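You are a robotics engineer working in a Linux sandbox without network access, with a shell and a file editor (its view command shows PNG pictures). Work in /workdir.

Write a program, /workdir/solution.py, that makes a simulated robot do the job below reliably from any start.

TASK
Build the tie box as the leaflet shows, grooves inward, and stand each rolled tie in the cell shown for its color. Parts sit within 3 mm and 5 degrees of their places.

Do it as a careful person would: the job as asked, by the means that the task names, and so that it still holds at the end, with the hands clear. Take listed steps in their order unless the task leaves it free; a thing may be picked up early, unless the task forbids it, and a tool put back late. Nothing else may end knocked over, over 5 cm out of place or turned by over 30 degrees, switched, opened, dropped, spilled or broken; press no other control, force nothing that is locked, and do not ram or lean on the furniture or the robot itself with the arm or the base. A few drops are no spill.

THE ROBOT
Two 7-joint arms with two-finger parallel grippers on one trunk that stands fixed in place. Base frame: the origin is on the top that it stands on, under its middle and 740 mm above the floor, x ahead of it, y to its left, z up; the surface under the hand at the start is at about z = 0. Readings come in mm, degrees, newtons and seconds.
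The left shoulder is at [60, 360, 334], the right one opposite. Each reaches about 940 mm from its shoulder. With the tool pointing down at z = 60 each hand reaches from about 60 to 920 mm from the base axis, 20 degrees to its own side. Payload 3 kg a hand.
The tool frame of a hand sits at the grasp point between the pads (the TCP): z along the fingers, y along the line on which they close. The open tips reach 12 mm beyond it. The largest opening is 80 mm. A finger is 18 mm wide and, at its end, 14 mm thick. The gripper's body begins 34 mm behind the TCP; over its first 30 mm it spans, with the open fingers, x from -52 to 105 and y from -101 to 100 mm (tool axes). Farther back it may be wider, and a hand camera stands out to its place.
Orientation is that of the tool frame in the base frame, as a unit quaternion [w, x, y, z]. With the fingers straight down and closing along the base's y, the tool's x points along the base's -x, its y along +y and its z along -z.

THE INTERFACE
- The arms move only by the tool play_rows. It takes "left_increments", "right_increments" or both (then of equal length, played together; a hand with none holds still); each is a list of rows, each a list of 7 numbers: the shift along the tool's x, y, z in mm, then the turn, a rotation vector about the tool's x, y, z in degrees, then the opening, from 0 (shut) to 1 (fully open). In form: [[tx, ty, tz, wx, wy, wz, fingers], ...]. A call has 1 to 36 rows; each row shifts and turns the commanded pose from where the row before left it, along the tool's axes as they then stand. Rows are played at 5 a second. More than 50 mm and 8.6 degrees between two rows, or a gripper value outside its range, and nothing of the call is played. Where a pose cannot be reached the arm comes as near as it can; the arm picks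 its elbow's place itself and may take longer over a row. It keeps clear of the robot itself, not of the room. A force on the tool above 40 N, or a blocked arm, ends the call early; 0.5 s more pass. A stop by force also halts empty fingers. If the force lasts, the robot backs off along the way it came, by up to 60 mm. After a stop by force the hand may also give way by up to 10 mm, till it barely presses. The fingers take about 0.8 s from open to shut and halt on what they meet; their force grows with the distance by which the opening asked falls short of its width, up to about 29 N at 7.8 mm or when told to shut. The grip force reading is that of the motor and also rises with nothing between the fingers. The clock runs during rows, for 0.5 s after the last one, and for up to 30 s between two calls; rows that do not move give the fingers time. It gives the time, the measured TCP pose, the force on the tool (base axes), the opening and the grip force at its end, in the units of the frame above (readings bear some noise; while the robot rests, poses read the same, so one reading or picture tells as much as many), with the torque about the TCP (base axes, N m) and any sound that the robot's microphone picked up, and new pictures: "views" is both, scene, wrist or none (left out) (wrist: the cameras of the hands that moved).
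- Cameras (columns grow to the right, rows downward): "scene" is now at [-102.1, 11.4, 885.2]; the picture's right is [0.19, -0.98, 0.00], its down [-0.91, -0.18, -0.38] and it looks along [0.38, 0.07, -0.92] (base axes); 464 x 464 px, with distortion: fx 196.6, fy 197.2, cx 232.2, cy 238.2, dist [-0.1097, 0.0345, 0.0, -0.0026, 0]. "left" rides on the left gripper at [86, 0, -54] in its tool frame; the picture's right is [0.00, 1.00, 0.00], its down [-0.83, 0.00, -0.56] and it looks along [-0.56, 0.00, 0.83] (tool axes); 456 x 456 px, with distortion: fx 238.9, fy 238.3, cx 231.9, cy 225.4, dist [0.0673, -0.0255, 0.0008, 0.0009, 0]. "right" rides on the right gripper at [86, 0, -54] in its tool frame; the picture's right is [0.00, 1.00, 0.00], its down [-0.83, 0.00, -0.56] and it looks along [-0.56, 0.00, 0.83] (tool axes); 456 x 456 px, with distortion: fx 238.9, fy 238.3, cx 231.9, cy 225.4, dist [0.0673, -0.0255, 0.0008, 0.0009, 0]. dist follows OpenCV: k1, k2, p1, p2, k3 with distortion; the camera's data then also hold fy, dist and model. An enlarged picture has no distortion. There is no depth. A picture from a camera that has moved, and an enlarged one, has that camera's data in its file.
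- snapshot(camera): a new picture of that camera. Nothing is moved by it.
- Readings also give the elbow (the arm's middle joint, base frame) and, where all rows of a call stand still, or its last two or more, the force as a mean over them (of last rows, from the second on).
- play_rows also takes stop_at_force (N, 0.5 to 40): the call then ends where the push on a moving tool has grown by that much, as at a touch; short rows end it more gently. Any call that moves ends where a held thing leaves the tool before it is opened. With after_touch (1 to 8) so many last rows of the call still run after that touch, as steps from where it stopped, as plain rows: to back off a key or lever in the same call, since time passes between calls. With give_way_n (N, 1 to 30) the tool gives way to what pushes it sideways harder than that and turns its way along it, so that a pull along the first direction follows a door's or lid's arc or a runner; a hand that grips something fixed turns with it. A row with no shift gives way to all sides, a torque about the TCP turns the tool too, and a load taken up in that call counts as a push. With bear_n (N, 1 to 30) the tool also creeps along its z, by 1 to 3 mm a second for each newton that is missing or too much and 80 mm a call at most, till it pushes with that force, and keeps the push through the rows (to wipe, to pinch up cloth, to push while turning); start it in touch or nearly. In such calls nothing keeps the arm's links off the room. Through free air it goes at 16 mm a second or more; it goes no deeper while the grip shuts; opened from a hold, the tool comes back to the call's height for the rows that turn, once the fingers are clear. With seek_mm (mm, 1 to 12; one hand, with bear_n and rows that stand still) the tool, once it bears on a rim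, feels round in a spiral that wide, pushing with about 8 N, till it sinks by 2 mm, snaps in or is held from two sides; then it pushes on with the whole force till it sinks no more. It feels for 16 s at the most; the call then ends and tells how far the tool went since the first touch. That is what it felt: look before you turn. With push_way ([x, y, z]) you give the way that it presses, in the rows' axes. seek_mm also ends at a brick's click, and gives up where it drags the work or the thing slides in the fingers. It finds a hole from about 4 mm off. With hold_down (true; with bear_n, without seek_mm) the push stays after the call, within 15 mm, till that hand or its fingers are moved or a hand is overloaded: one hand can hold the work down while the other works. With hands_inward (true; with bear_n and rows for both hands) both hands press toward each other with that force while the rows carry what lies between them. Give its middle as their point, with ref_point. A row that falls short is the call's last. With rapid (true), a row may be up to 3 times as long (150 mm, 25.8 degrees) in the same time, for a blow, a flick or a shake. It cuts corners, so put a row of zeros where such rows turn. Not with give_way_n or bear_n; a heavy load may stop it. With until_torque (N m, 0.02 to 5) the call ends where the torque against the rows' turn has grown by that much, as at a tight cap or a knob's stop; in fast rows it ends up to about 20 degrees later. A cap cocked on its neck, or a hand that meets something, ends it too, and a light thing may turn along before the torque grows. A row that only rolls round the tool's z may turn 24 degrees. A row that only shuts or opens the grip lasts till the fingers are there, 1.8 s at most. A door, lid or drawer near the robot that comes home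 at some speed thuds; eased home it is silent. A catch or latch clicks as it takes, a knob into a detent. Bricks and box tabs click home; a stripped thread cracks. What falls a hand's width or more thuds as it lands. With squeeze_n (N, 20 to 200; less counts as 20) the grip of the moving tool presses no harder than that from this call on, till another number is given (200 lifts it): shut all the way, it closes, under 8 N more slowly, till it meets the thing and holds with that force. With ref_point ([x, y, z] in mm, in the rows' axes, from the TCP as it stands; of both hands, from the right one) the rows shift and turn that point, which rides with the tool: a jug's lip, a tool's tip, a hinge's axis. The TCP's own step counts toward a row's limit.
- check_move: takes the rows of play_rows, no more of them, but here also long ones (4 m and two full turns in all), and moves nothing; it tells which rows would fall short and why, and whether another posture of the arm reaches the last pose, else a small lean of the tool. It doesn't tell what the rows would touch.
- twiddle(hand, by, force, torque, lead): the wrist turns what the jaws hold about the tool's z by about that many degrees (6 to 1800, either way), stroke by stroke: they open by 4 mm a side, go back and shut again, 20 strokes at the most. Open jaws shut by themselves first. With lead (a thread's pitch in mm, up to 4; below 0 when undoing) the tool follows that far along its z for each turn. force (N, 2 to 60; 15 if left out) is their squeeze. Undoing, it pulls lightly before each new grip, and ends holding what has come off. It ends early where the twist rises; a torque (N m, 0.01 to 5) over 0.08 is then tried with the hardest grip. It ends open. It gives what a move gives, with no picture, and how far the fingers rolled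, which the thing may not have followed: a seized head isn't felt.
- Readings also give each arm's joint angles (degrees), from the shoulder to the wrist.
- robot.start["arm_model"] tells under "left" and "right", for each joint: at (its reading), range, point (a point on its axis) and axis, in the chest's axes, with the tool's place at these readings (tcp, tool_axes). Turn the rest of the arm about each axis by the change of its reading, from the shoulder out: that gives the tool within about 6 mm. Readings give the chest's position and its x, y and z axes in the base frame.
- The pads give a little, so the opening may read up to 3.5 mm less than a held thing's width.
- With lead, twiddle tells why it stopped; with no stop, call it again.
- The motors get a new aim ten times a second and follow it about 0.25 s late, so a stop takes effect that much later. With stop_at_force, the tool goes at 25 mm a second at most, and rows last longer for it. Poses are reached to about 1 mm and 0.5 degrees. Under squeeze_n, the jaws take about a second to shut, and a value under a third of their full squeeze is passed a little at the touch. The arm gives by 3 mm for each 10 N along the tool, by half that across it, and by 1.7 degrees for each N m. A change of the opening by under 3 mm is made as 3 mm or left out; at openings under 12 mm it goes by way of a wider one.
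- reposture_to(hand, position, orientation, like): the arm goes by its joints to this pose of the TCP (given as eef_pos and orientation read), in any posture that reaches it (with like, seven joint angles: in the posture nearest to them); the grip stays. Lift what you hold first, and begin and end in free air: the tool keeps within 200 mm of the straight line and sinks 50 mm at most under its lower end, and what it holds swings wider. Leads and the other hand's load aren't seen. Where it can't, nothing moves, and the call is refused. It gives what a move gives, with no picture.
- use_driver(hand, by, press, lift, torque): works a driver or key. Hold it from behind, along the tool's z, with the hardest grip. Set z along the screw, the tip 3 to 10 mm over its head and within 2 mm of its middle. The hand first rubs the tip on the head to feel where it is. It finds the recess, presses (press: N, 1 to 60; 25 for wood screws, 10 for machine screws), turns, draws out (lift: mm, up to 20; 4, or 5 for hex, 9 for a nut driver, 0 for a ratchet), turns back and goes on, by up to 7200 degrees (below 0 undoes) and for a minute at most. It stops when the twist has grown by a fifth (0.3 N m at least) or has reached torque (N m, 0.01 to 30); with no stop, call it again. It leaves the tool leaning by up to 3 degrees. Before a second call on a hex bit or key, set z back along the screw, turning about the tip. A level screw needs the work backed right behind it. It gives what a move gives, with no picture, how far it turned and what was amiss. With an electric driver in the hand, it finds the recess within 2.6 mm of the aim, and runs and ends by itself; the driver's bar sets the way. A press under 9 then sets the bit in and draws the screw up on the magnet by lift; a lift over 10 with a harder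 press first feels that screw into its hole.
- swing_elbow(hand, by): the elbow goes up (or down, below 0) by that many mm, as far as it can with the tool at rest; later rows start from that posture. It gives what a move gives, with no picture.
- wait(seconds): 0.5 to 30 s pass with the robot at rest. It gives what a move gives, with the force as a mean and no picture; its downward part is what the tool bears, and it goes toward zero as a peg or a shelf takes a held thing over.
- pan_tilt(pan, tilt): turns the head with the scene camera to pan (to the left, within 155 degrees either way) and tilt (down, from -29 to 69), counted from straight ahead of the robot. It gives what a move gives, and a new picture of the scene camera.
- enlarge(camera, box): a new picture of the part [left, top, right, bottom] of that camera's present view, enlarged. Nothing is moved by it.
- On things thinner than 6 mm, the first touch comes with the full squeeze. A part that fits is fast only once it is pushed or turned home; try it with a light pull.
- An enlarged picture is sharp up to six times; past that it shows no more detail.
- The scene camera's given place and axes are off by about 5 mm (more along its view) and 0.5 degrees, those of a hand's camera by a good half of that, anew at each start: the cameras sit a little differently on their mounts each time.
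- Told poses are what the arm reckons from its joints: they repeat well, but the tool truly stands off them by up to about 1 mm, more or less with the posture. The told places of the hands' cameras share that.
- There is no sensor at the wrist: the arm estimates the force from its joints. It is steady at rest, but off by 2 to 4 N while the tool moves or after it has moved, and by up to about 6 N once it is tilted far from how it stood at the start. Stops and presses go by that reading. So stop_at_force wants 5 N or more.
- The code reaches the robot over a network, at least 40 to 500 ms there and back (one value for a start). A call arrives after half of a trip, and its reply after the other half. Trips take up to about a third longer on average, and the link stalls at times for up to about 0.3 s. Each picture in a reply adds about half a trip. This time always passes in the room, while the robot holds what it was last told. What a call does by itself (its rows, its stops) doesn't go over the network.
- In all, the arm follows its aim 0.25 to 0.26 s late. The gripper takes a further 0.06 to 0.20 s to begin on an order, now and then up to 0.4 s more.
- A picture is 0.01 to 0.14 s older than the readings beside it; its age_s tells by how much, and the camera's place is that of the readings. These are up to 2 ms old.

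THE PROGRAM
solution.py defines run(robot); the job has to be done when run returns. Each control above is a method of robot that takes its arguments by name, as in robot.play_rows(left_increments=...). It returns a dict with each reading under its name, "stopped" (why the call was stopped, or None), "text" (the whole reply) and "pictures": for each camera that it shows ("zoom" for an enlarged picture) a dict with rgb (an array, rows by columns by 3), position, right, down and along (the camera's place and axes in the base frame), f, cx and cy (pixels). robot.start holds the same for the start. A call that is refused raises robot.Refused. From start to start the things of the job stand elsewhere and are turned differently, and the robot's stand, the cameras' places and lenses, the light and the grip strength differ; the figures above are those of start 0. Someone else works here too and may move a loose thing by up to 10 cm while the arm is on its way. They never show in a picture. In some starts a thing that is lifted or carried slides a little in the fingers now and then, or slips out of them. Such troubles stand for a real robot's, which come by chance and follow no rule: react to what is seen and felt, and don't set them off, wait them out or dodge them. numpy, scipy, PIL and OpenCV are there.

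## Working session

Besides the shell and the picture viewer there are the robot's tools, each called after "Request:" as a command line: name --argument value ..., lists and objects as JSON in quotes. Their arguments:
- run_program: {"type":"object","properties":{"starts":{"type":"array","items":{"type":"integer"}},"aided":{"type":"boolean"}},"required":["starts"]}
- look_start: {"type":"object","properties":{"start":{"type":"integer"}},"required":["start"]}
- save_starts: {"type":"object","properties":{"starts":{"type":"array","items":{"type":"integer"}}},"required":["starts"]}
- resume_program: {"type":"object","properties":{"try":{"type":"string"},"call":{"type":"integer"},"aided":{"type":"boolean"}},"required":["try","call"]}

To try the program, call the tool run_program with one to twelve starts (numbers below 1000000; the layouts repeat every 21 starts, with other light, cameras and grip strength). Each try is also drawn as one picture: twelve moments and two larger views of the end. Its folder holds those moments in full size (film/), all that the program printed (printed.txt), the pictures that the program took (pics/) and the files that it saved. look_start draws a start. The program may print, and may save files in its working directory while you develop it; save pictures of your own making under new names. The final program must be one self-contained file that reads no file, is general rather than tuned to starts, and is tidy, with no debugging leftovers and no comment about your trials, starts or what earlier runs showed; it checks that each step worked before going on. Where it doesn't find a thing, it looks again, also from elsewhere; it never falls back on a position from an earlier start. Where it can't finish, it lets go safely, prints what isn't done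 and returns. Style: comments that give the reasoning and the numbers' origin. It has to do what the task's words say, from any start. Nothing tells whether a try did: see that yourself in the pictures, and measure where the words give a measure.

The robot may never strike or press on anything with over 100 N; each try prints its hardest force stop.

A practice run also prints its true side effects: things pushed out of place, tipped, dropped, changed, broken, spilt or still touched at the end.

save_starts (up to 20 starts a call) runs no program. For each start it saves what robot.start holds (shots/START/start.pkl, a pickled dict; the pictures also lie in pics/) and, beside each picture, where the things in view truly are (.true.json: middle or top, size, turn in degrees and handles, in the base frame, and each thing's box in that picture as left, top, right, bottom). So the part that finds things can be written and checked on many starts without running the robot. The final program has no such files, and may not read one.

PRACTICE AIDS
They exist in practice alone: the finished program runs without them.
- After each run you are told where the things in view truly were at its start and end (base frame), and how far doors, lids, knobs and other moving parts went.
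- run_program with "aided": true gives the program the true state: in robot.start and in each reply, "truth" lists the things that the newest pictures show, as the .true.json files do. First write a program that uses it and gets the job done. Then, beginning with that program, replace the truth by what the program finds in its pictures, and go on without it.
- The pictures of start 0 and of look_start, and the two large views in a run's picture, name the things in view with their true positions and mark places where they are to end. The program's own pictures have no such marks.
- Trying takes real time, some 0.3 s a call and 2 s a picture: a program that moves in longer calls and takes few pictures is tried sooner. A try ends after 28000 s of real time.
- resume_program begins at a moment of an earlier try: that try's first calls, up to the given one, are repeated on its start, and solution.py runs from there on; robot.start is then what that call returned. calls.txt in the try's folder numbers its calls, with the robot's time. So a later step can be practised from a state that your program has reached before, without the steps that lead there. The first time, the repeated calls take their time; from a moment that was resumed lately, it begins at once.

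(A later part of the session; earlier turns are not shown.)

```bash
cd /workdir && cat src/c_hand.py src/d_things.py
```

```text
# ---------------------------------------------------------------------------------------------- cameras and hands

class Picture:
    """An undistorted picture with the pose of the camera that took it."""

    def __init__(self, data, correction=np.eye(4)):
        self.rgb = np.asarray(data['rgb'], np.float32)
        self.f, self.centre = data['f'], np.array([data['cx'], data['cy']])
        self.told = frame(data['position'], Rotation.from_matrix(np.c_[data['right'], data['down'], data['along']]).as_matrix())
        self.pose = self.told @ correction
        self.gradients = None
        self.spheres, self.screens = np.zeros((0, 4)), []    # what of the robot was in view

    @property
    def eye(self):
        return self.pose[:3, 3]

    def pixels(self, points):
        p = (points - self.eye) @ self.pose[:3, :3]
        return self.centre + self.f * p[..., :2] / np.maximum(p[..., 2:], 1)

    def on_level(self, pixels, z):
        """The points at height z that the pixels show."""
        xy = (np.asarray(pixels, float) - self.centre) / self.f
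        rays = xy @ self.pose[:3, :2].T + self.pose[:3, 2]
        return self.eye + rays * (z - self.eye[2]) / np.minimum(rays[..., 2:], -1e-3)

    def inside(self, pixels, border=2):
        return ((pixels > border) & (pixels < np.array(self.rgb.shape[1::-1]) - 1 - border)).all(-1)

    @staticmethod
    def sample(image, pixels):
        """The image's values at an array of pixels of any shape."""
        count = pixels.size // 2
        rows = np.resize(pixels.astype(np.float32), (count // 1024 + 1, 1024, 2))    # remap takes no longer rows
        values = cv2.remap(image, rows, None, cv2.INTER_LINEAR, borderMode=cv2.BORDER_REPLICATE)
        return values.reshape(-1, *image.shape[2:])[:count].reshape(pixels.shape[:-1] + image.shape[2:])


class Camera:
    """Takes enlarged pictures, which are sharper than the whole view and free of distortion."""

    def __init__(self, robot, name):
        self.robot, self.name = robot, name
        self.view = Picture(robot.start['pictures'][name])
        self.lens = robot.start['pictures'][name].get('dist', np.zeros(5))
        self.correction = np.eye(4)    # from the told pose of the camera to its true one

    def shoot(self, points=None, told=None):
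        """A picture of the smallest square that holds the points; `told` is the camera's pose if it has moved."""
        size = len(self.view.rgb)
        low, side = np.zeros(2), size
        if told is not None:
            self.view.told = told
        if points is not None:
            self.view.pose = self.view.told @ self.correction
            xy = np.clip((self.view.pixels(np.asarray(points, float)) - self.view.centre) / self.view.f, -1.3, 1.3)
            r2 = (xy ** 2).sum(-1, keepdims=True)
            uv = np.clip(self.view.centre + self.view.f * xy * (1 + self.lens[0] * r2 + self.lens[1] * r2 ** 2), 0, size)
            side = np.clip(np.ptp(uv, axis=0).max() + 6, size / 6, size)    # nothing is gained beyond six times
            low = np.clip((uv.min(0) + uv.max(0) - side) / 2, 0, size - side)
        box = [int(v) for v in (*low, *(np.floor(low) + int(side)))]
        return Picture(self.robot.enlarge(camera=self.name, box=box)['pictures']['zoom'], self.correction)


CAMERA = np.array([86., 0, -54])    # where a hand's camera sits in the tool frame


class Hand:
    """One arm with its gripper and camera.  Keeps track of the commanded pose, from which all rows count."""

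    def __init__(self, robot, name):
        self.robot, self.name = robot, name
        self.arm = Arm(name, robot.start)
        self.camera = Camera(robot, name)
        self.read(robot.start)
        self.aim, self.opening, self.posture = self.pose, 80, None
        self.mount, self.shots = frame(CAMERA, self.pose[:3, :3].T @ self.camera.view.told[:3, :3]), 1
        self.held, self.span = None, 0      # the thing in the jaws, and its width between the pads
        self.in_hand = self.gripped = None  # its pose in the tool frame: now, and before it turned between the pads
        # At rest the arm stands folded and high.  The left one turns well aside; a wall keeps the right one from that.
        self.rest = np.array([-110, -20, 0, 125, 0, 80, 0.] if name == 'left' else [-5, -36, 0, 135, 0, 80, 0.])

    def read(self, reply):
        w, *xyz = reply[self.name + '_orientation']
        self.pose = frame(reply[self.name + '_eef_pos'], Rotation.from_quat([*xyz, w]).as_matrix())
        self.q = np.array(reply[self.name + '_joint angles'])
        self.width = reply[self.name + '_width']
        self.force = np.array(reply[self.name + '_wrist_force'])
        self.stopped, self.text = reply['stopped'], reply['text']

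    def spheres(self, q):
        hand = hand_spheres(self.width)
        return np.vstack([np.c_[self.arm.link_centres(q), LINK_RADII], np.c_[apply(self.arm.tool(q), hand[:, :3]), hand[:, 3]]])

    def shoot(self, points=None):
        """A picture.  The readings tell the tool's place better than it does, but it tells the axes more finely."""
        picture = self.camera.shoot(points, self.pose @ self.mount)
        picture.told[:3, 3] = apply(self.pose, CAMERA)
        picture.pose = picture.told @ self.camera.correction
        self.shots += 1
        self.mount = self.mount @ motion(difference(self.pose @ self.mount, picture.told) / self.shots)
        self.pose = picture.told @ inv(self.mount)
        return picture

    def rows(self, poses, step):
        """Rows that lead in straight lines through the poses, at most `step` mm each."""
        rows, at = [], self.aim
        for goal in poses:
            v, start = difference(at, goal), at
            count = int(max(norm(v[:3]) / step, norm(v[3:]) / min(8, step / 3))) + 1
            for i in range(1, count + 1):
                to = start @ motion(v * i / count)
                rows.append([*map(float, difference(at, to)), self.opening / 80])
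                at = to
        return rows

    def move(self, *poses, step=20, **options):
        """Goes through the poses; False if it ended at a touch that `stop_at_force` asked for."""
        rows = self.rows(poses, step)
        self.aim, self.posture = poses[-1], None
        for first in range(0, len(rows), 36):
            self.read(self.robot.play_rows(**{self.name + '_increments': rows[first:first + 36]}, **options))
            short = re.findall(r'short by ([\d.]+) mm and ([\d.]+) degrees', self.text)
            if self.stopped or short:
                self.aim = self.pose
            if self.stopped and options and re.search('as was asked|passed its limit', self.stopped):
                return False
            if self.stopped and 'left the tool' in self.stopped and not self.held:    # no news, or none for this hand
                return self.move(*poses, step=step, **options)
            if self.stopped:
                raise Trouble(f'the {self.name} arm was stopped: {self.stopped}')
            if short and norm(difference(self.pose, poses[-1])) > 3:
                self.arm.refused = np.vstack([self.arm.refused, self.q])
                raise Trouble(f'the {self.name} arm cannot go there')
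        return True

    def trim(self, share):
        """Lets later moves make up for a share of the distance by which the hand has missed its aim."""
        self.aim = self.aim @ motion(share * difference(self.aim, self.pose))

    def grip(self, opening):
        self.opening = float(np.clip(opening, 13, 80)) if opening else 0    # narrower ones go by way of a wide one
        self.move(self.aim, self.aim)

    def reposture(self, q, depth=0):
        """Turns the joints evenly to q, in parts short enough for the robot to take the direct way."""
        self.posture = None
        for part in np.linspace(self.q, q, int(np.abs(q - self.q).max() / (70, 22)[depth]) + 2)[1:]:
            T = self.arm.tool(part)
            x, y, z, w = Rotation.from_matrix(T[:3, :3]).as_quat()
            try:
                self.read(self.robot.reposture_to(hand=self.name, position=T[:3, 3].tolist(),
                                                  orientation=[float(v) for v in (w, x, y, z)], like=part.tolist()))
            except self.robot.Refused as refusal:
                if depth == 1:
                    self.arm.refused = np.vstack([self.arm.refused, part])
                    raise Trouble(f'the {self.name} arm cannot go there: {refusal}') from None
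                self.reposture(part, depth + 1)
            self.aim = self.pose if self.stopped else T
            if self.stopped and 'left the tool' in self.stopped and not self.held:
                self.reposture(part, depth)
            if self.stopped:
                raise Trouble(f'the {self.name} arm was stopped: {self.stopped}')

    def hold(self, thing, pose, span):
        self.held, self.in_hand, self.gripped, self.span = thing, pose, pose, span

    def has_lost_its_part(self):
        return self.held and self.width < self.span - 4    # the pads give by up to 3.5 mm

    def settle(self):
        """Lets the arm come to rest, since a picture is older than the pose that is told with it."""
        self.read(self.robot.wait(seconds=.7))


# ---------------------------------------------------------------------------------------------- the things

def loop(points):
    """The edges of a closed polygon."""
    points = np.asarray(points, float)
    return np.stack([points, np.roll(points, -1, 0)], 1)


def prism(outline, axis, low, high):
    """The edges of an outline that is drawn out along an axis."""
    ends = [np.insert(np.array(outline, float), axis, at, 1) for at in (low, high)]
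    return np.vstack([loop(ends[0]), loop(ends[1]), np.stack(ends, 1)])


def rectangle(half_x, half_y, notches=(), depth=0):
    """A rectangle round the origin, with notches 6 mm wide in its +y side."""
    cuts = [(x + dx, half_y - dy) for x in sorted(notches, reverse=True) for dx, dy in ((3, 0), (3, depth), (-3, depth), (-3, 0))]
    return np.array([(-half_x, -half_y), (half_x, -half_y), (half_x, half_y), *cuts, (-half_x, half_y)], float)


def flat(outline, z):
    return loop(np.insert(np.array(outline, float), 2, z, 1))


def circle(radius, count=24):
    return radius * rot(2, np.arange(count) * 360 / count)[:, :2, 0]


def lattice(xs, ys, zs):
    return np.array(list(itertools.product(xs, ys, zs)), float)


class Shape:
    """What a kind of thing looks like, in its own frame: z up from the middle of its foot.

    hull: the solids that a hand must avoid.  blocks: finer ones that tell which of its own edges are hidden.
    marks: (colour, weight, points); points in it should show its colour, those round it (weight < 0) should not.
    """

    def __init__(self, hull, edges, marks=(), blocks=None, turns=(0,)):
        self.hull, self.edges, self.marks, self.blocks, self.turns = hull, edges, marks, blocks or hull, turns
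        self.half = hull[0].half
        self.height = 2 * self.half[2]
        self.size = norm(edges[..., :2]).max()
        self.thickness, self.round, self.long = 2 * self.half[1], bool(hull[0].radius), self.half[0] > 30
        self.middle = frame((0, 0, self.half[2]))

    def resting(self, R):
        """The pose on the table, with the middle over the origin, after quarter turns R."""
        return frame((0, 0, np.abs(R[2]) @ self.half), R) @ inv(self.middle)

    def turned_over(self, pose, R):
        """The pose after a turn R about the middle."""
        return pose @ self.middle @ frame(R=R) @ inv(self.middle)


def board(length, thickness, height, colour, edges):
    along = np.linspace(-length / 2 + 5, length / 2 - 5, 12)
    marks = [(colour, 1, lattice(along, [0], [height - 4])), (colour, -.3, lattice([-length / 2 - 12, length / 2 + 12], [0], [height - 4]))]
    return Shape([block((-length / 2, length / 2), (-thickness / 2, thickness / 2), (0, height))], edges, marks)


def wall(length, grooves):
    return board(length, 9, 50, 'red wood', prism(rectangle(length / 2, 4.5, grooves, 3), 2, 0, 50))


def divider(length, slots, way):
    """Its slots reach half way through, from the top (way 1) or from below (way -1)."""
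    return board(length, 5, 46, 'pale wood', prism(rectangle(length / 2, 23, slots, 23) * (1, way) + (0, 23), 1, -2.5, 2.5))


def cylinder(radius, height, marks):
    return Shape([block((-radius, radius), (-radius, radius), (0, height), radius)],
                 np.vstack([flat(circle(radius), 0), flat(circle(radius), height)]), marks)


def core(radius, zs):
    return np.array([(x, y, z) for x, y in [(0, 0), *circle(radius, 8)] for z in zs])


def ring(outline, zs):
    return np.array([(x, y, z) for x, y in outline for z in zs])


# The kit's sizes, measured in close pictures.  Every groove, slot and socket is 1 mm wider than what goes into it.
FLOOR = 18                   # top of the base
PEG = np.array([108.5, 73])  # the pegs stand at the four mirror images of this point; the walls run between them
PITCH = 71                   # from one cell to the next
PEGS = lattice((-1, 1), (-1, 1), [0])[:, :2] * PEG
PLATE = lattice(range(-28, 29, 4), [-87], [FLOOR + 1])    # the brass plate marks the front

POST = Shape(
    [block((-12, 12), (-12, 12), (0, 60))],
    prism([(-12, -12), (12, -12), (12, -5), (6, -5), (6, 5), (12, 5), (12, 12), (5, 12), (5, 6), (-5, 6), (-5, 12), (-12, 12)], 2, 0, 60),
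    [('post', 1, core(7, (6, 30, 54))), ('post', -.7, ring(circle(28, 12), (6, 54)))],
    [block(xs, ys, (0, 60)) for xs, ys in (((-12, 6), (-12, 6)), ((-12, 12), (-12, -5)), ((-12, -5), (-12, 12)), ((5, 12), (5, 12)))])
POST_END_FOR_END = rot(2, 90) @ rot(0, 180)    # leaves its grooves where they were
BOARDS = {'long wall': wall(204, (-PITCH / 2, PITCH / 2)), 'short wall': wall(133, (0,)),
          'long divider': divider(213, (-PITCH / 2, PITCH / 2), 1), 'cross divider': divider(142, (0,), -1)}
TIES = {colour: cylinder(26, 75, [(colour, 1, core(18, (10, 40, 70))), (colour, -.7, ring(circle(40, 12), (10, 70)))])
        for colour in ('red', 'blue', 'yellow', 'green', 'purple', 'white')}
BASE = Shape(
    [block((-126.5, 126.5), (-91, 91), (0, FLOOR))] + [block((x - 4, x + 4), (y - 4, y + 4), (0, 32)) for x, y in PEGS],
    np.vstack([flat(rectangle(126.4, 90.8), FLOOR - .4), flat(rectangle(103, 67.5), FLOOR + 1)]),
    [('dark wood', .5, np.vstack([lattice(range(-90, 91, 12), (-76, 76), [FLOOR]), lattice((-119, -112, 112, 119), range(-56, 57, 12), [FLOOR])])),
     ('felt', .5, lattice(range(-96, 97, 16), range(-60, 61, 15), [FLOOR])),
     ('dark wood', -.5, np.vstack([lattice(range(-120, 121, 12), (-104, -58, 58, 104), [FLOOR]), lattice((-140, -94, 94, 140), range(-56, 57, 12), [FLOOR])]))],
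    turns=range(-180, 0, 4))

# The rack holds the boards side by side, 36 mm apart and 8 mm over the table.
RACKED = [(name, upright(0, 36 * (i - 3), 8)) for i, name in enumerate(
    ['cross divider'] * 2 + ['short wall'] * 2 + ['long divider'] + ['long wall'] * 2)]
RACK = Shape([block((-42, 42), (-131, 131), (0, 22))], np.vstack([apply(T, BOARDS[name].edges) for name, T in RACKED]),
             [(colour, weight / 7, apply(T, points)) for name, T in RACKED for colour, weight, points in BOARDS[name].marks],
             [BOARDS[name].hull[0].moved(T) for name, T in RACKED] + [block((-42, 42), (-131, 131), (0, 22))], range(-180, 180, 4))

# The leaflet is an A3 sheet that leans back by 30 degrees; SHEET leads from its frame to that of its face.
SHEET = frame((0, 0, 1), rot(0, 60))
LEAFLET = Shape(
    [block((-220, 220), (0, 305), (-6, 6)).moved(T @ SHEET) for T in (np.eye(4), upright(0, 300, 0, 180))],
    apply(SHEET, np.vstack([flat(rectangle(212, 149) + (0, 149), 0), flat(rectangle(48, 34.5) + (102, 45), 0)])),
    [('white', 1, apply(SHEET, lattice((-200, -170, -30, 0, 30, 170, 200), (10, 40, 70), [0]))),
     ('white', -.6, lattice(range(-200, 201, 25), [-14], [0])), ('white', -.4, apply(SHEET, lattice((-228, 228), (10, 40, 70), [0])))],
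    [block((-213, 213), (0, 300), (-6, 0)).moved(SHEET)], range(-130, -49, 4))
PLAN = SHEET @ frame((102, 45, 0))    # the view from above, drawn at a scale of 0.38
PLAN_SCALE = 0.38

# The spray can is no part of the job, but it is tall and as yellow as one of the ties.
CAN = cylinder(28, 210, [('yellow', .7, core(14, (15, 55, 95, 135))), ('teal', .6, core(14, (185,))),
                         ('yellow', -.3, ring(circle(48, 12), (15, 95)))])

LOOSE = {**{colour + ' tie': (shape, 1) for colour, shape in TIES.items()}, 'corner post': (POST, 4)}    # shape and number
KIT = {**LOOSE, **{name: (shape, [other for other, _ in RACKED].count(name)) for name, shape in BOARDS.items()}}


class Thing:
    def __init__(self, name, shape, pose):
        self.name, self.shape, self.pose = name, shape, pose
        self.place = None     # once it is in the box: where it should be, in the base's frame
        self.seat = None      # and where it was seen to be

    @property
    def solids(self):
        return [solid.moved(self.pose) for solid in self.shape.hull]

    @property
    def fallen(self):
        return tilt_of(self.pose) > 6

    @property
    def spot(self):
        return (self.pose @ self.shape.middle)[:2, 3]

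    def corners(self, margin=0):
        """The corners of a box round it, with a margin at the sides."""
        points, grow = self.shape.edges.reshape(-1, 3), margin * (1 - np.abs(self.pose[2, :3]))
        return apply(self.pose, lattice(*np.c_[points.min(0) - grow, points.max(0) + grow]))


def together(things, origin):
    """One shape for things that stand together, in the frame `origin`."""
    parts = [(thing.shape, inv(origin) @ thing.pose) for thing in things]
    return Shape([solid.moved(T) for shape, T in parts for solid in shape.hull],
                 np.vstack([apply(T, shape.edges) for shape, T in parts]),
                 [(colour, weight / len(parts), apply(T, points)) for shape, T in parts for colour, weight, points in shape.marks],
                 [solid.moved(T) for shape, T in parts for solid in shape.blocks], range(-180, 180, 4))
```

```bash
cd /workdir && cat src/e_vision.py
```

```text
# ---------------------------------------------------------------------------------------------- finding things by colour

# Colours as measured against the table top, which takes out each camera's cast and exposure:
# log(red / green), log(blue / green), the tolerance of these two, and the range of log(brightness).
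COLOURS = {
    'table': (0, 0, .09, -1, .7), 'red': (1.15, .2, .42, -2, .5), 'blue': (-.25, .75, .3, -2, .5),
    'yellow': (.33, -.95, .3, -1.2, .8), 'green': (-.6, -.3, .27, -2, .2), 'purple': (.52, .8, .27, -2, .5),
    'white': (.12, .1, .08, -.25, 1.2), 'felt': (.17, .02, .08, -.3, .6), 'post': (.38, -.36, .16, -1.3, .6),
    'dark wood': (.44, -.14, .17, -1.5, -.2), 'red wood': (.75, -.35, .24, -2.2, .1), 'pale wood': (.27, -.25, .13, -.9, .7),
    'teal': (-.7, .05, .3, -2, 0)}
CELL = 4    # of the grid on which things are searched; it covers the table
GRID = np.stack(np.meshgrid(np.arange(-140, 760, CELL), np.arange(-820, 900, CELL), indexing='ij'), -1).astype(float)


def tints(picture):
    """The picture in the terms of COLOURS."""
    log = np.log(cv2.GaussianBlur(picture.rgb, (0, 0), 1) + 3)
    tint = np.dstack([log[..., 0] - log[..., 1], log[..., 2] - log[..., 1], log.mean(-1)])
    pale_green = norm(tint[..., :2] - (-.14, -.16)) < .13
    return tint - (np.median(tint[pale_green], 0) if pale_green.mean() > .02 else (-.12, -.17, np.median(tint[..., 2])))


def likeness(tint, colour):
    red, blue, tolerance, dark, bright = COLOURS[colour]
    lit = np.clip(np.minimum(tint[..., 2] - dark, bright - tint[..., 2]) / .15 + .5, 0, 1)
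    return (np.clip(2.5 - 1.5 * norm(tint[..., :2] - (red, blue)) / tolerance, 0, 1) * lit).astype(np.float32)


def covered(picture, points, solids, grow):
    """Which points are hidden in the picture by the robot or by one of the solids."""
    rays = points - picture.eye
    hidden = np.zeros(len(points), bool)
    for solid in solids:
        hidden |= solid.hides(picture.eye, points, grow)
    for solid, margin in picture.screens:
        hidden |= solid.hides(picture.eye, points, margin)
    centres, lengths = picture.spheres[:, :3] - picture.eye, norm(rays)[:, None]
    along = np.clip(rays / lengths @ centres.T, 0, lengths)
    misses = norm(centres) ** 2 - 2 * along * (rays / lengths @ centres.T) + along ** 2
    return hidden | (misses < picture.spheres[:, 3] ** 2).any(1)


class Evidence:
    """Where on the table some pictures show which colour, leaving out the robot and the things already explained."""

    def __init__(self, pictures):
        self.pictures, self.tints = pictures, [tints(picture) for picture in pictures]
        pixels = lattice(*[np.arange(1.5, len(pictures[0].rgb) + 8, 4)] * 2, [0])[:, 1::-1]
        self.grounds = [picture.on_level(pixels, 0) for picture in pictures]
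        self.hidden = [covered(picture, ground, [], 0) for picture, ground in zip(pictures, self.grounds)]

    def explain(self, solids):
        for picture, ground, hidden in zip(self.pictures, self.grounds, self.hidden):
            for solid in solids:
                hidden |= solid.hides(picture.eye, ground, 4)

    def level(self, colour, z):
        """How much each cell of the grid, at height z, looks like the colour, and whether it is seen at all."""
        total = np.zeros(GRID.shape, np.float32)
        for picture, tint, hidden in zip(self.pictures, self.tints, self.hidden):
            side = round(len(hidden) ** .5)
            seen = cv2.resize(1 - hidden.reshape(side, side).astype(np.float32), None, fx=4, fy=4)[:len(tint), :len(tint)]
            corner = np.r_[GRID[0, 0], z] - picture.eye
            rays = picture.pose[:3, :3].T @ np.c_[(0, CELL, 0), (CELL, 0, 0), corner]
            lens = np.array([[picture.f, 0, picture.centre[0]], [0, picture.f, picture.centre[1]], [0, 0, 1]])
            warped = cv2.warpPerspective(np.dstack([likeness(tint, colour) * seen, seen]), lens @ rays, GRID.shape[1::-1],
                                         flags=cv2.INTER_LINEAR | cv2.WARP_INVERSE_MAP)
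            total += warped * ((GRID - GRID[0, 0]) @ picture.pose[:2, 2] + corner @ picture.pose[:3, 2] > 0)[..., None]
        return total[..., 0] / np.maximum(total[..., 1], 1), np.minimum(total[..., 1], 1)

    def patch(self, colour, allowed):
        """The place with most of that colour on it, and what share of a square of 20 mm that is."""
        share = np.where(allowed, cv2.blur(self.level(colour, 12)[0], (5, 5)), 0)
        return share.max(), GRID[np.unravel_index(share.argmax(), share.shape)]

    def best(self, shape, allowed=True, rest=np.eye(4), turns=None):
        """The score (1 at best) and the pose of the best match.  What is not seen counts a little for it."""
        layers = {}
        for colour, weight, points in shape.marks:
            for x, y, z in apply(rest, points):
                layers.setdefault((colour, round(z / 2) * 2), []).append((x, y, weight / len(points)))
        maps = {key: self.level(*key) for key in layers}
        maps = {key: like + .3 * (1 - seen) for key, (like, seen) in maps.items()}
        half = int(max(norm(np.array(points)[:, :2]).max() for points in layers.values()) / CELL) + 1
        found = []
        for turn in turns or shape.turns:
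            score = 0
            for key, points in layers.items():
                kernel = np.zeros((2 * half + 1,) * 2, np.float32)
                cells = np.round(np.array(points)[:, :2] @ rot(2, turn)[:2, :2].T / CELL).astype(int) + half
                np.add.at(kernel, tuple(cells.T), np.array(points)[:, 2])
                score = score + cv2.filter2D(maps[key], -1, kernel, borderType=cv2.BORDER_REPLICATE)
            score = np.where(allowed, cv2.GaussianBlur(score, (3, 3), 0), -1)
            at = np.unravel_index(score.argmax(), score.shape)
            found.append((float(score[at]), upright(*GRID[at], 0, turn) @ rest))
        return max(found, key=lambda match: match[0])


# ---------------------------------------------------------------------------------------------- measuring things by edges

def gradients(picture):
    """The colour gradients along the picture's columns and rows, and the least one that stands for an edge."""
    if picture.gradients is None:
        smooth = cv2.GaussianBlur(picture.rgb, (0, 0), .9)
        du, dv = (cv2.Sobel(smooth, -1, *order, scale=1 / 8) for order in ((1, 0), (0, 1)))
        grain = np.percentile(np.hypot(norm(du), norm(dv)), 30)
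        picture.gradients = du, dv, 1.5 * grain + .008 * smooth.mean(-1)
    return picture.gradients


def visible_edges(picture, shape, pose, solids, spacing):
    """Points about `spacing` pixels apart on those edges that the picture should show, and their directions."""
    edges, eye = shape.edges, apply(inv(pose), picture.eye)
    ends = picture.pixels(apply(pose, edges))
    counts = np.clip(norm(ends[:, 1] - ends[:, 0]) / spacing, 0, 200).round().astype(int)
    index = np.repeat(np.arange(len(edges)), counts)
    share = np.concatenate([(np.arange(count) + .5) / max(count, 1) for count in counts])
    ways = edges[index, 1] - edges[index, 0]
    points = edges[index, 0] + share[:, None] * ways
    placed = apply(pose, points)
    keep = picture.inside(picture.pixels(placed), 4) & ((placed - picture.eye) @ picture.pose[:3, 2] > 15)
    for solid in shape.blocks:
        keep &= ~solid.hides(eye, points, -.3)
    keep[keep] = ~covered(picture, placed[keep], solids, .7)
    return points[keep], ways[keep] / norm(ways[keep])[:, None]


def normals_of(picture, pose, points, ways):
    pixels = picture.pixels(apply(pose, points))
    along = picture.pixels(apply(pose, points + ways)) - pixels
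    return pixels, along[:, ::-1] * (-1, 1) / (norm(along)[:, None] + 1e-9)


def search(picture, shape, pose, ranges, solids):
    """Tries a grid of shifts and turns within `ranges`, then finer ones, for the pose whose edges lie best on
    the picture's.  Returns the length of edge that agrees, in pixels, and that pose."""
    du, dv, floor = gradients(picture)
    uu, vv, uv = (du * du).sum(-1), (dv * dv).sum(-1), (du * dv).sum(-1)
    # Edges as vectors of twice their angle, so that they can be blurred; strong ones count no more than clear ones.
    field = np.dstack([uu - vv, 2 * uv]) / (uu + vv + (2.5 * floor) ** 2)[..., None]
    pixel = norm(apply(pose, (0, 0, shape.height / 2)) - picture.eye) / picture.f
    levers = np.r_[1, 1, 1, np.radians([max(shape.size, shape.height) * .7] * 2 + [shape.size * .7])]
    spans = np.array(ranges) * levers
    while True:
        step = max(spans.max() / (5 if (spans > 0).sum() < 4 else 3), .8 * pixel)
        points, ways = visible_edges(picture, shape, pose, solids, max(5, step / pixel))
        if len(points) < 6:
            return 0, pose
        moves = np.array(list(itertools.product(*[np.linspace(-s, s, 2 * int(np.ceil(s / step)) + 1) for s in spans]))) / levers
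        turns = pose[:3, :3] @ Rotation.from_rotvec(moves[:, 3:], degrees=True).as_matrix()
        pixels = picture.pixels(points @ np.swapaxes(turns, 1, 2) + apply(pose, moves[:, None, :3]))
        x, y = normals_of(picture, pose, points, ways)[1].T
        blurred = cv2.GaussianBlur(field, (0, 0), max(.6 * step / pixel, .6))
        scores = (picture.sample(blurred, pixels) * np.c_[x * x - y * y, 2 * x * y]).sum((1, 2))
        pose = pose @ motion(moves[scores.argmax()])
        if step <= 1.5 * pixel:
            return 5 * scores.max(), pose
        spans = np.minimum(spans, 1.5 * step)


def match_edges(picture, shape, pose, solids, reach):
    """For points on the model's edges, the nearest edge in the picture within `reach` pixels across them.

    Returns the points that have one, the normals, the edges' places along these, and the directions of all edges tried.
    """
    points, ways = visible_edges(picture, shape, pose, solids, 4)
    if not len(points):
        return points, np.zeros((0, 2)), np.zeros(0), ways
    pixels, normals = normals_of(picture, pose, points, ways)
    du, dv, floor = gradients(picture)
    steps = np.arange(-reach - .5, reach + .6, .5)
    probes = pixels[:, None, None] + normals[:, None, None] * steps[:, None, None] + (normals[:, ::-1] * (-1, 1))[:, None, None] * [[-1.5], [0], [1.5]]
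    across = norm((picture.sample(du, probes) * normals[:, 0, None, None, None] + picture.sample(dv, probes) * normals[:, 1, None, None, None]).mean(2))
    across /= picture.sample(floor, pixels)[:, None]
    before, here, after = across[:, :-2], across[:, 1:-1], across[:, 2:]
    merit = np.where((here > before) & (here >= after) & (here > 1.3), np.sqrt(here) * np.exp(-(steps[1:-1] / reach) ** 2), 0)
    rows, best = np.arange(len(points)), merit.argmax(1)
    before, here, after = before[rows, best], here[rows, best], after[rows, best]
    offsets = steps[1:-1][best] + .25 * (before - after) / np.minimum(before - 2 * here + after, -1e-6)
    found = merit.max(1) > 0
    return points[found], normals[found], ((pixels * normals).sum(1) + offsets)[found], np.vstack([ways[found], ways[~found]])


def misfit(picture, pose, matches):
    points, normals, places, _ = matches
    return (picture.pixels(apply(pose, points)) * normals).sum(1) - places


def fit(pictures, shape, pose, spread, solids, prior=None):
    """Refines a nearly right pose.  `spread` tells how far it may be off `prior` along and about its own axes.

    Returns the pose, the share of its visible edges that lie on edges of the pictures, and their length in pixels.
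    A wrong pose may well fit all edges of one direction, so the share is held to that of the worse direction.
    """
    prior, spread = pose if prior is None else prior, np.maximum(spread, 1e-3)
    for reach in 4, 3, 2:
        matches = [match_edges(picture, shape, pose, solids, reach) for picture in pictures]
        for _ in range(3):
            errors = np.array([np.concatenate([misfit(picture, pose @ motion(v), m) for picture, m in zip(pictures, matches)])
                               for v in np.vstack([np.zeros(6), .01 * np.eye(6)])])
            J, weights = (errors[1:] - errors[0]) / .01, 1 / (1 + (errors[0] / (.25 * reach)) ** 2)
            pose = pose @ motion(np.linalg.solve(J * weights @ J.T + np.diag(spread ** -2.),
                                                 difference(pose, prior) / spread ** 2 - J * weights @ errors[0]))
    agreeing = np.abs(errors[0]) < 1.2
    tried, good = np.vstack([m[3] for m in matches]), np.vstack([m[3][:len(m[0])] for m in matches])[agreeing]
    few = 4 + len(tried) / 12    # so few points of a direction prove nothing
    by_direction = ((good ** 2).sum(0) + few) / ((tried ** 2).sum(0) + few)
    return pose, min(len(good) / max(len(tried), 1), by_direction[:2].min() + .1), 4 * len(good)


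def find_roll(picture, pose, reach, solids):
    """Finds the middle of a tie's top, round which the lines of its spiral run, within `reach` mm of the pose.

    Returns the pose and how well the edges there run round it: 0.55 to 0.8 on a tie, under 0.25 elsewhere.
    """
    step, radius = .5, 22
    span = np.arange(-reach - radius, reach + radius + .1, step)
    points = apply(pose, lattice(span, span, [75]))
    pixels = picture.pixels(points)
    top = np.log(picture.sample(picture.rgb.max(-1), pixels) + 3).reshape(len(span), -1)
    slope = np.stack(np.gradient(cv2.GaussianBlur(top, (0, 0), 1.2)), -1) @ (1, 1j)
    seen = (picture.inside(pixels) & ~covered(picture, points, solids, 1)).reshape(top.shape)
    around = lattice(*[np.arange(-radius, radius + .1, step)] * 2, [0]) @ (1, 1j, 0)
    band = (np.abs(around) > 6) & (np.abs(around) < radius)
    kernel = (band * np.exp(-2j * np.angle(around))).reshape(round(len(around) ** .5), -1) / band.sum()
    scores = fftconvolve(seen * slope ** 2 / (np.abs(slope) ** 2 + .02 ** 2), kernel, 'valid').real
    best = np.array(np.unravel_index(scores.argmax(), scores.shape))
    return pose @ frame((*(best * step - reach), 0)), scores.max()


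def calibrate(camera, pictures, base, solids, camera_spread, base_spread):
    """Finds how the camera truly sits, from pictures of the base, and corrects the base's pose with it."""
    matches = []
    for picture in pictures:
        pose = search(picture, BASE, base.pose, (16, 16, 0, 0, 0, 3), solids)[1]
        pose = search(picture, BASE, pose, (8, 8, 10, 0, 0, 1), solids)[1]
        pose, share, length = fit([picture], BASE, pose, (9, 9, 6, 1, 1, 3), solids)
        if share < .75 or length < 100:
            raise Trouble(f'the {camera.name} camera does not see the base clearly')
        matches.append(match_edges(picture, BASE, pose, solids, 2))
    # Besides, each view may be off a little by itself, as the arm's told poses are.
    spread = np.r_[camera_spread, base_spread, np.tile([.3] * 3 + [.06] * 3, len(pictures))]

    def errors(scaled):
        v = (scaled * spread).reshape(-1, 6)
        for picture, own in zip(pictures, v[2:]):
            picture.pose = picture.told @ motion(v[0] + own)
        pixels = np.concatenate([misfit(picture, base.pose @ motion(v[1]), m) for picture, m in zip(pictures, matches)])
        return np.r_[np.arcsinh(3 * pixels) / 3, scaled]

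    result = least_squares(errors, np.zeros(len(spread)))
    v = (result.x * spread).reshape(-1, 6)
    if np.abs(v[2:, :3]).max() > 1.5:
        raise Trouble(f'the views of the {camera.name} camera do not agree')
    camera.correction, base.pose = motion(v[0]), base.pose @ motion(v[1])
    for picture in pictures:
        picture.pose = picture.told @ camera.correction
    return result, v


# ---------------------------------------------------------------------------------------------- parts that have fallen

def votes(picture, colour, things, spot):
    """For every second pixel: how far the view is free, and how well (up to 1) or badly (down to -1) a part of
    that colour would explain the pixel, compared with what is known to be there."""
    tint = tints(picture)[::2, ::2]
    ground = picture.on_level(lattice(*[2 * np.arange(len(tint))] * 2, [0])[:, 1::-1], 0)
    # The gaps of a tie's spiral and its stripes, up to 5 mm wide, are filled in.
    side = 2 * round(1.25 * picture.f / norm(picture.eye - spot)) + 1
    like = cv2.morphologyEx(likeness(tint, colour), cv2.MORPH_CLOSE, np.ones((side, side))).ravel()
    tint, free = tint.reshape(-1, 3), np.ones(len(ground))
    known = likeness(tint, 'table')
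    for thing in things:
        entry = np.min([solid.entry(picture.eye, ground, 1) for solid in thing.solids], 0)
        front = entry < free
        free[front] = entry[front]
        known[front] = np.max([likeness(tint[front], mark[0]) for mark in thing.shape.marks], 0)
    hidden = covered(picture, ground, [], 0)
    layers = np.c_[free * norm(ground - picture.eye), ~hidden * (like - np.maximum(known, .4 - like))]
    return layers.astype(np.float32).reshape(round(len(ground) ** .5), -1, 2)


def find_anyhow(pictures, shape, things, spot, reach):
    """Finds a part by its colour in pictures from different sides, however it lies within `reach` mm of the spot.

    Many random poses each climb to where the part's outline covers most of its colour; the worst drop out on the way.
    Returns the best score (about 1 if all is seen well) and the last few poses.
    """
    random, hull = np.random.default_rng(0), shape.hull[0]
    skin = apply(hull.pose, random.uniform(-1, 1, (20000, 3)) * (hull.half + 1))
    skin = skin[np.abs(hull.distance(skin)) < 1][:700]
    normals = np.stack([hull.distance(skin + d) - hull.distance(skin - d) for d in .05 * np.eye(3)], -1) * 10
    skin -= normals * hull.distance(skin)[:, None] + hull.pose[:3, 3]
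    sharp = [votes(picture, shape.marks[0][0], things, (*spot, 20)) for picture in pictures]

    def blurred(mm):
        sigmas = [max(mm * picture.f / norm(picture.eye - (*spot, 20)) / 2, .5) for picture in pictures]
        return [np.dstack([layers[..., 0], cv2.GaussianBlur(layers[..., 1], (0, 0), sigma)]) for layers, sigma in zip(sharp, sigmas)]

    def score(maps, points, normals=None):
        total = 0
        for picture, layers in zip(pictures, maps):
            rays, pixels = picture.eye - points, picture.pixels(points)
            free, vote = np.moveaxis(picture.sample(layers, pixels / 2), -1, 0)
            facing = 1 if normals is None else np.maximum((normals * rays).sum(-1), 0) / norm(rays)
            total = total + facing * vote * (picture.inside(pixels) & (norm(rays) < free + 5))
        return 4 * total.mean(-1) / len(pictures)    # a convex body shows a quarter of its skin

    middles = random.uniform((*(spot - reach), 3), (*(spot + reach), 110), (40000, 3))
    middles = middles[np.argsort(-score(blurred(3), middles[:, None]))[random.integers(600, size=800) ** 2 // 600]]
    turns = Rotation.random(800, random_state=0).as_matrix()
    turns[::2] = rot(2, random.uniform(0, 360, 400)) @ rot(0, random.choice((0, 90), 400))    # standing or lying flat
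    levers = np.sqrt((hull.half ** 2).sum() - hull.half ** 2)
    for step, keep in (14, 400), (10, 200), (7, 100), (5, 50), (3, 24), (2, 12), (1, 6):
        maps, count = blurred(step / 2), int(100 + 600 / step)
        for _ in range(5):
            moves = random.normal(0, step, (len(middles), 6, 6)) * (random.random((len(middles), 6, 6)) < .5)
            moves[:, 0] = 0
            middles = middles[:, None] + moves[..., :3]
            turns = turns[:, None] @ Rotation.from_rotvec(moves[..., 3:].reshape(-1, 3) / levers).as_matrix().reshape(-1, 6, 3, 3)
            axes, up = np.swapaxes(turns, -1, -2), np.abs(turns[..., 2, :])
            lowest = up @ (hull.half - (hull.radius, hull.radius, 0)) + hull.radius * norm(up[..., :2])
            middles[..., 2] = np.maximum(middles[..., 2], lowest)    # nothing sinks into the table
            scores = score(maps, skin[:count] @ axes + middles[..., None, :], normals[:count] @ axes)
            best = np.arange(len(scores)), scores.argmax(1)
            middles, turns, scores = middles[best], turns[best], scores[best]
        order = np.argsort(-scores)[:keep]
        middles, turns = middles[order], turns[order]
    return scores.max(), [frame(middle, R) @ inv(shape.middle) for middle, R in zip(middles, turns)]


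def top_shows(picture, pose, solids):
    """1 if the picture shows a post's brass dot or its socket where the pose has them, -1 if the other way round, else 0."""
    for sign, z in (1, POST.height), (-1, 0):
        points = apply(pose, np.vstack([core(2, [z]), ring([(-8, -8), (-8, 0), (0, -8), (-8, 8), (8, -8)], [z])]))
        ray, pixels = picture.eye - points[0], picture.pixels(points)
        if sign * pose[:3, 2] @ ray > .25 * norm(ray) and picture.inside(pixels).all() and not covered(picture, points, solids, 0).any():
            blue = picture.sample(tints(picture), pixels)[:, 1]
            return sign if blue[:9].mean() - blue[9:].mean() < -.22 else -sign    # the dot has 0.4 to 0.8 less than the wood
    return 0


def at_rest(shape, pose, tolerance):
    """The pose in which the part lies or stands flat on the table or the base, if that is within the tolerance."""
    if shape.round:
        pose = pose @ upright(0, 0, 0, np.degrees(np.arctan2(pose[2, 1], pose[2, 0])))
    up = pose[2, :3]
    face = np.sign(up) * (np.abs(up) == np.abs(up).max())
    R = pose[:3, :3] @ Rotation.align_vectors([up], [face])[0].as_matrix()
    rest = upright(*(pose @ shape.middle)[:2, 3]) @ shape.resting(R)
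    points = shape.edges.reshape(-1, 3)
    off, z = min((norm(apply(raised(rest, z), points) - apply(pose, points)).max(), z) for z in (0, FLOOR))
    return raised(rest, z) if off < tolerance else pose


def measure_anyhow(pictures, shape, poses, solids):
    """Picks the best of some rough poses by the part's edges, and tells which way round it is.  None if none fits."""
    if shape.round:    # a tie's two ends are alike
        pose = poses[0] if poses[0][2, 2] > 0 else shape.turned_over(poses[0], rot(0, 180))
        return at_rest(shape, pose, 8)

    def best(poses):
        return max((fit(pictures, shape, pose, (4, 4, 4, 6, 6, 6), solids) for pose in poses), key=lambda result: result[1] * result[2])

    flips = rot(2, np.arange(0, 360, 90)) if shape is POST else [np.eye(3), *(rot(axis, 180) for axis in range(3))]
    pose = best([shape.turned_over(pose, R) for pose in poses for R in flips])[0]
    pose, share, length = best([shape.turned_over(pose, R) for R in flips])
    log('  anyhow %.2f %d' % (share, length), [top_shows(picture, pose, solids) for picture in pictures] if shape is POST else '')  #D
    if shape is POST and sum(top_shows(picture, pose, solids) for picture in pictures) < 0:
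        pose = shape.turned_over(pose, POST_END_FOR_END)
    elif shape.thickness == 9 and pose[2, 2] < 0:    # a wall's two edges are alike
        pose = shape.turned_over(pose, rot(1, 180))
    return at_rest(shape, pose, 2.5) if share > .55 and length > 200 else None
```

```bash
cd /workdir && cat src/f_plan.py
```

```text
# ---------------------------------------------------------------------------------------------- planning

LET_GO = 6               # how much wider than a part the jaws open to leave it
HANDOVER_OPENING = 26    # leaves 8 mm to each side of a board that the other hand holds
HANDS_APART = 82         # along that board, which leaves 36 mm between the grippers


def turned(T, angles):
    return [T @ upright(0, 0, 0, angle) for angle in angles]


def same_poses(shape, pose):
    """The poses in which the part looks and serves the same as in this one."""
    if shape.round:
        return turned(pose, range(0, 360, 15))
    return turned(pose, (0, 180) if shape.half[1] < 3 else (0,))    # dividers have no inner side


def most_like(shape, pose, other):
    """The one of them that is turned most like the other pose."""
    return min(same_poses(shape, pose), key=lambda same: norm(difference(other, same)[3:]))


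def grips(shape):
    """Ways to hold a part, best first: (cost, pose of the tool in the part's frame).

    The hand may lean about the line on which it closes, so the pads still lie flat; that lets it reach beside
    the mast and close to its own shoulder.  At a positive lean the camera's side is the higher one.
    """
    found = []
    for lean in 0, 10, 20, 30, 40, 50, -10, -18:
        cost = abs(lean) * (.8 if lean > 0 else 1.5) + max(lean - 30, 0)
        height = shape.height - 9 + 6 * np.sin(np.radians(abs(lean)))
        if shape.round:
            places = [(0, 0, 0)]
        elif shape is POST:
            places = [(0, 0, yaw) for yaw in range(0, 360, 90)]
        else:
            # A board's end is measured best straight below the camera, and has to be in its view.
            below = (rot(1, lean) @ CAMERA)[0]
            ends = np.arange(86, 30, -14)
            places = [(.4 * abs(end - below) + .5 * max(abs(shape.half[0] - end) - 20, 0), side * (end - shape.half[0]), 90 - 90 * side)
                      for end in np.r_[ends, ends[0] + 14] for side in (1, -1)
                      if (end * np.cos(np.radians(lean)) < CAMERA[0] + 1 if lean >= 0 else end < 80)]
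        found += [(cost + more, frame((x, 0, height), rot(2, yaw) @ FINGERS_DOWN @ rot(1, lean))) for more, x, yaw in places]
    return sorted(found, key=lambda grip: grip[0])


def rescue_grips(shape):
    """More ways to hold a part, for one that has fallen.

    A board that leans is taken by its faces, askew if need be, and swings into line as the jaws shut.  One that lies
    is taken by its edges, where that leaves room for the other hand to take it over.
    A post or tie is taken from the side and turned about the line on which the jaws close.  The gripper clears the
    table at leans from -45 to 74 degrees, so one grip serves for a quarter turn; the last ones only lay it down anew.
    """
    if not shape.long:
        top = shape.height - 13
        return [(cost, frame((0, 0, height), rot(2, yaw) @ FINGERS_DOWN @ rot(1, lean)) @ frame((0, 0, -5 if shape is POST else -1)))
                for cost, lean, height in ((20, 68, top), (30, 62, top), (30, -40, top), (40, -45, top), (50, 74, top), (40, 45, top),
                                           (170, 90, shape.half[2]), (170, -90, shape.half[2]), (180, 90, 10), (180, -90, 10),
                                           (190, 115, 13), (190, 138, 13), (190, -112, 13))
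                for yaw in range(0, 360, 360 if shape.round else 90)]
    found, last = [], shape.half[0] - 12
    for x, yaw, lean in itertools.product(np.linspace(-last, last, round(last / 8)), (0, 180), (0, -15, 15, 30)):
        cost, R = 20 + abs(lean) + abs(x) / 5, rot(2, yaw) @ rot(1, lean)
        found += [(cost + abs(roll) + 3 * up, frame((x, 0, shape.height - 9 + up), rot(0, roll + 180) @ R))
                  for roll in (0, -25, 25) for up in (0, 11)]
        if HANDS_APART - abs(x) < last:
            found += [(cost + 30, frame((x, face * (13.7 + abs(lean) / 12 - shape.half[1]), shape.half[2]), rot(0, 90 * face) @ R))
                      for face in (1, -1)]
    return found


def span(shape, grip):
    """The part's width between the pads."""
    return 2 * np.abs(grip[:3, 1]).round() @ shape.half


def opening(shape, grip):
    """How far the jaws open to take a part; the boards stand too close in the rack for more."""
    askew = np.sqrt(max(1 - np.abs(grip[:3, 1]).max() ** 2, 0))
    return span(shape, grip) + (7 if span(shape, grip) < 10 else 14) + 26 * askew


def load_spheres(shape, pose):
    """Spheres that hold a part at that pose."""
    radius = max(13, shape.half[1] * 1.25)
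    xs = np.linspace(-1, 1, int(shape.half[0] / 10) + 1) * (shape.half[0] - 8) if shape.long else [0]
    centres = apply(pose, lattice(xs, [0], np.linspace(radius - 4, shape.height + 4 - radius, 3)))
    return np.c_[centres, np.full(len(centres), radius)]


def best_way(space, shape, pose, grip, lift=None):
    """The best way down to a part at that pose, or at one that serves the same, followed by that pose."""
    lift = lift or (shape.height + 14 if shape.long else 55)    # a board has to clear the tops of the others
    return min(((*space.way_down(same @ grip, lift), same) for same in same_poses(shape, pose)), key=lambda way: way[0])


class Move:
    """A plan to carry a part: the hand, its grip, the poses from and to, and the ways down to both."""

    def __init__(self, cost=np.inf, hand=None, grip=None, source=None, target=None, pick=None, place=None):
        self.cost, self.hand, self.grip, self.source, self.target = cost, hand, grip, source, target
        self.pick, self.place = pick, place


class Table:
    """What stands where, and how the arms can get at it."""

    def __init__(self, hands):
        self.hands = hands
        self.things = []
        self.room = []         # the walls
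        self.kept_free = []    # where nothing may be put down

    def other(self, hand):
        return self.hands[1 - self.hands.index(hand)]

    def solids(self, *but):
        return [solid for thing in self.things if thing not in but for solid in thing.solids]

    def hiders(self, *but):
        """The same with what the hands hold."""
        return self.solids(*but) + [solid.moved(hand.pose @ hand.in_hand) for hand in self.hands
                                    if hand.held and hand.held not in but for solid in hand.held.shape.hull]

    def space(self, hand, width, but=(), load=None, other=None):
        """The space for one arm while the other stands at rest, or as the spheres `other` tell."""
        idle = self.other(hand)
        top = block((-300, 1000), (-1000, 1000), (-50, 0))
        return Space(hand.arm, self.hiders(hand.held, *but) + [top], MAST + idle.arm.preserve() + self.room,
                     idle.spheres(idle.rest) if other is None else other, width, load)

    def plan(self, thing, targets, but=()):
        """The best move of the thing to each of the targets, as if the things `but` were not there."""
        shape, moves = thing.shape, [Move() for _ in targets]
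        for hand in self.hands:
            for cost, grip in grips(shape):
                if cost + 5 >= max(move.cost for move in moves):
                    break
                taking, leaving = (self.space(hand, width, [thing, *but]) for width in (opening(shape, grip), span(shape, grip) + LET_GO))
                pick = best_way(taking, shape, thing.pose, grip)
                for i, target in enumerate(targets):
                    if cost + pick[0] + 5 < moves[i].cost:
                        place = best_way(leaving, shape, target, grip, 92 if shape.round else 72 if shape.long else 55)
                        if cost + pick[0] + place[0] < moves[i].cost:
                            moves[i] = Move(cost + pick[0] + place[0], hand, grip, pick[3], place[3], pick[1:3], place[1:3])
        return moves

    def approach(self, grasps, width, but, lift=55):
        """The easiest of the tool poses `grasps`, given as (cost, pose): the hand (or None), the pose and the way down."""
        best = np.inf, None, None, (None, None)
        for hand in self.hands:
            space = self.space(hand, width, but)
            for cost, grasp in grasps:
                if cost + 5 < best[0]:
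                    more, *way = space.way_down(grasp, lift)
                    best = min(best, (cost + more, hand, grasp, way), key=lambda option: option[0])
        return best[1:]


# The leaflet's steps 2 to 6: the places in the base's frame, all with the grooves inward.
STEPS = [
    ('corner post', [upright(x * PEG[0], y * PEG[1], FLOOR, yaw) for x, y, yaw in ((-1, -1, 0), (1, -1, 90), (1, 1, 180), (-1, 1, 270))]),
    ('long wall', [upright(0, -PEG[1], FLOOR, 0), upright(0, PEG[1], FLOOR, 180)]),
    ('short wall', [upright(PEG[0], 0, FLOOR, 90), upright(-PEG[0], 0, FLOOR, 270)]),
    ('long divider', [upright(0, 0, FLOOR)]),
    ('cross divider', [upright(x * PITCH / 2, 0, FLOOR, 90) for x in (-1, 1)])]
# Steps 7 and 8: the back row of cells, then the front row.
CELLS = [upright(x * PITCH, y * PITCH / 2, FLOOR) for y in (1, -1) for x in (-1, 0, 1)]
```

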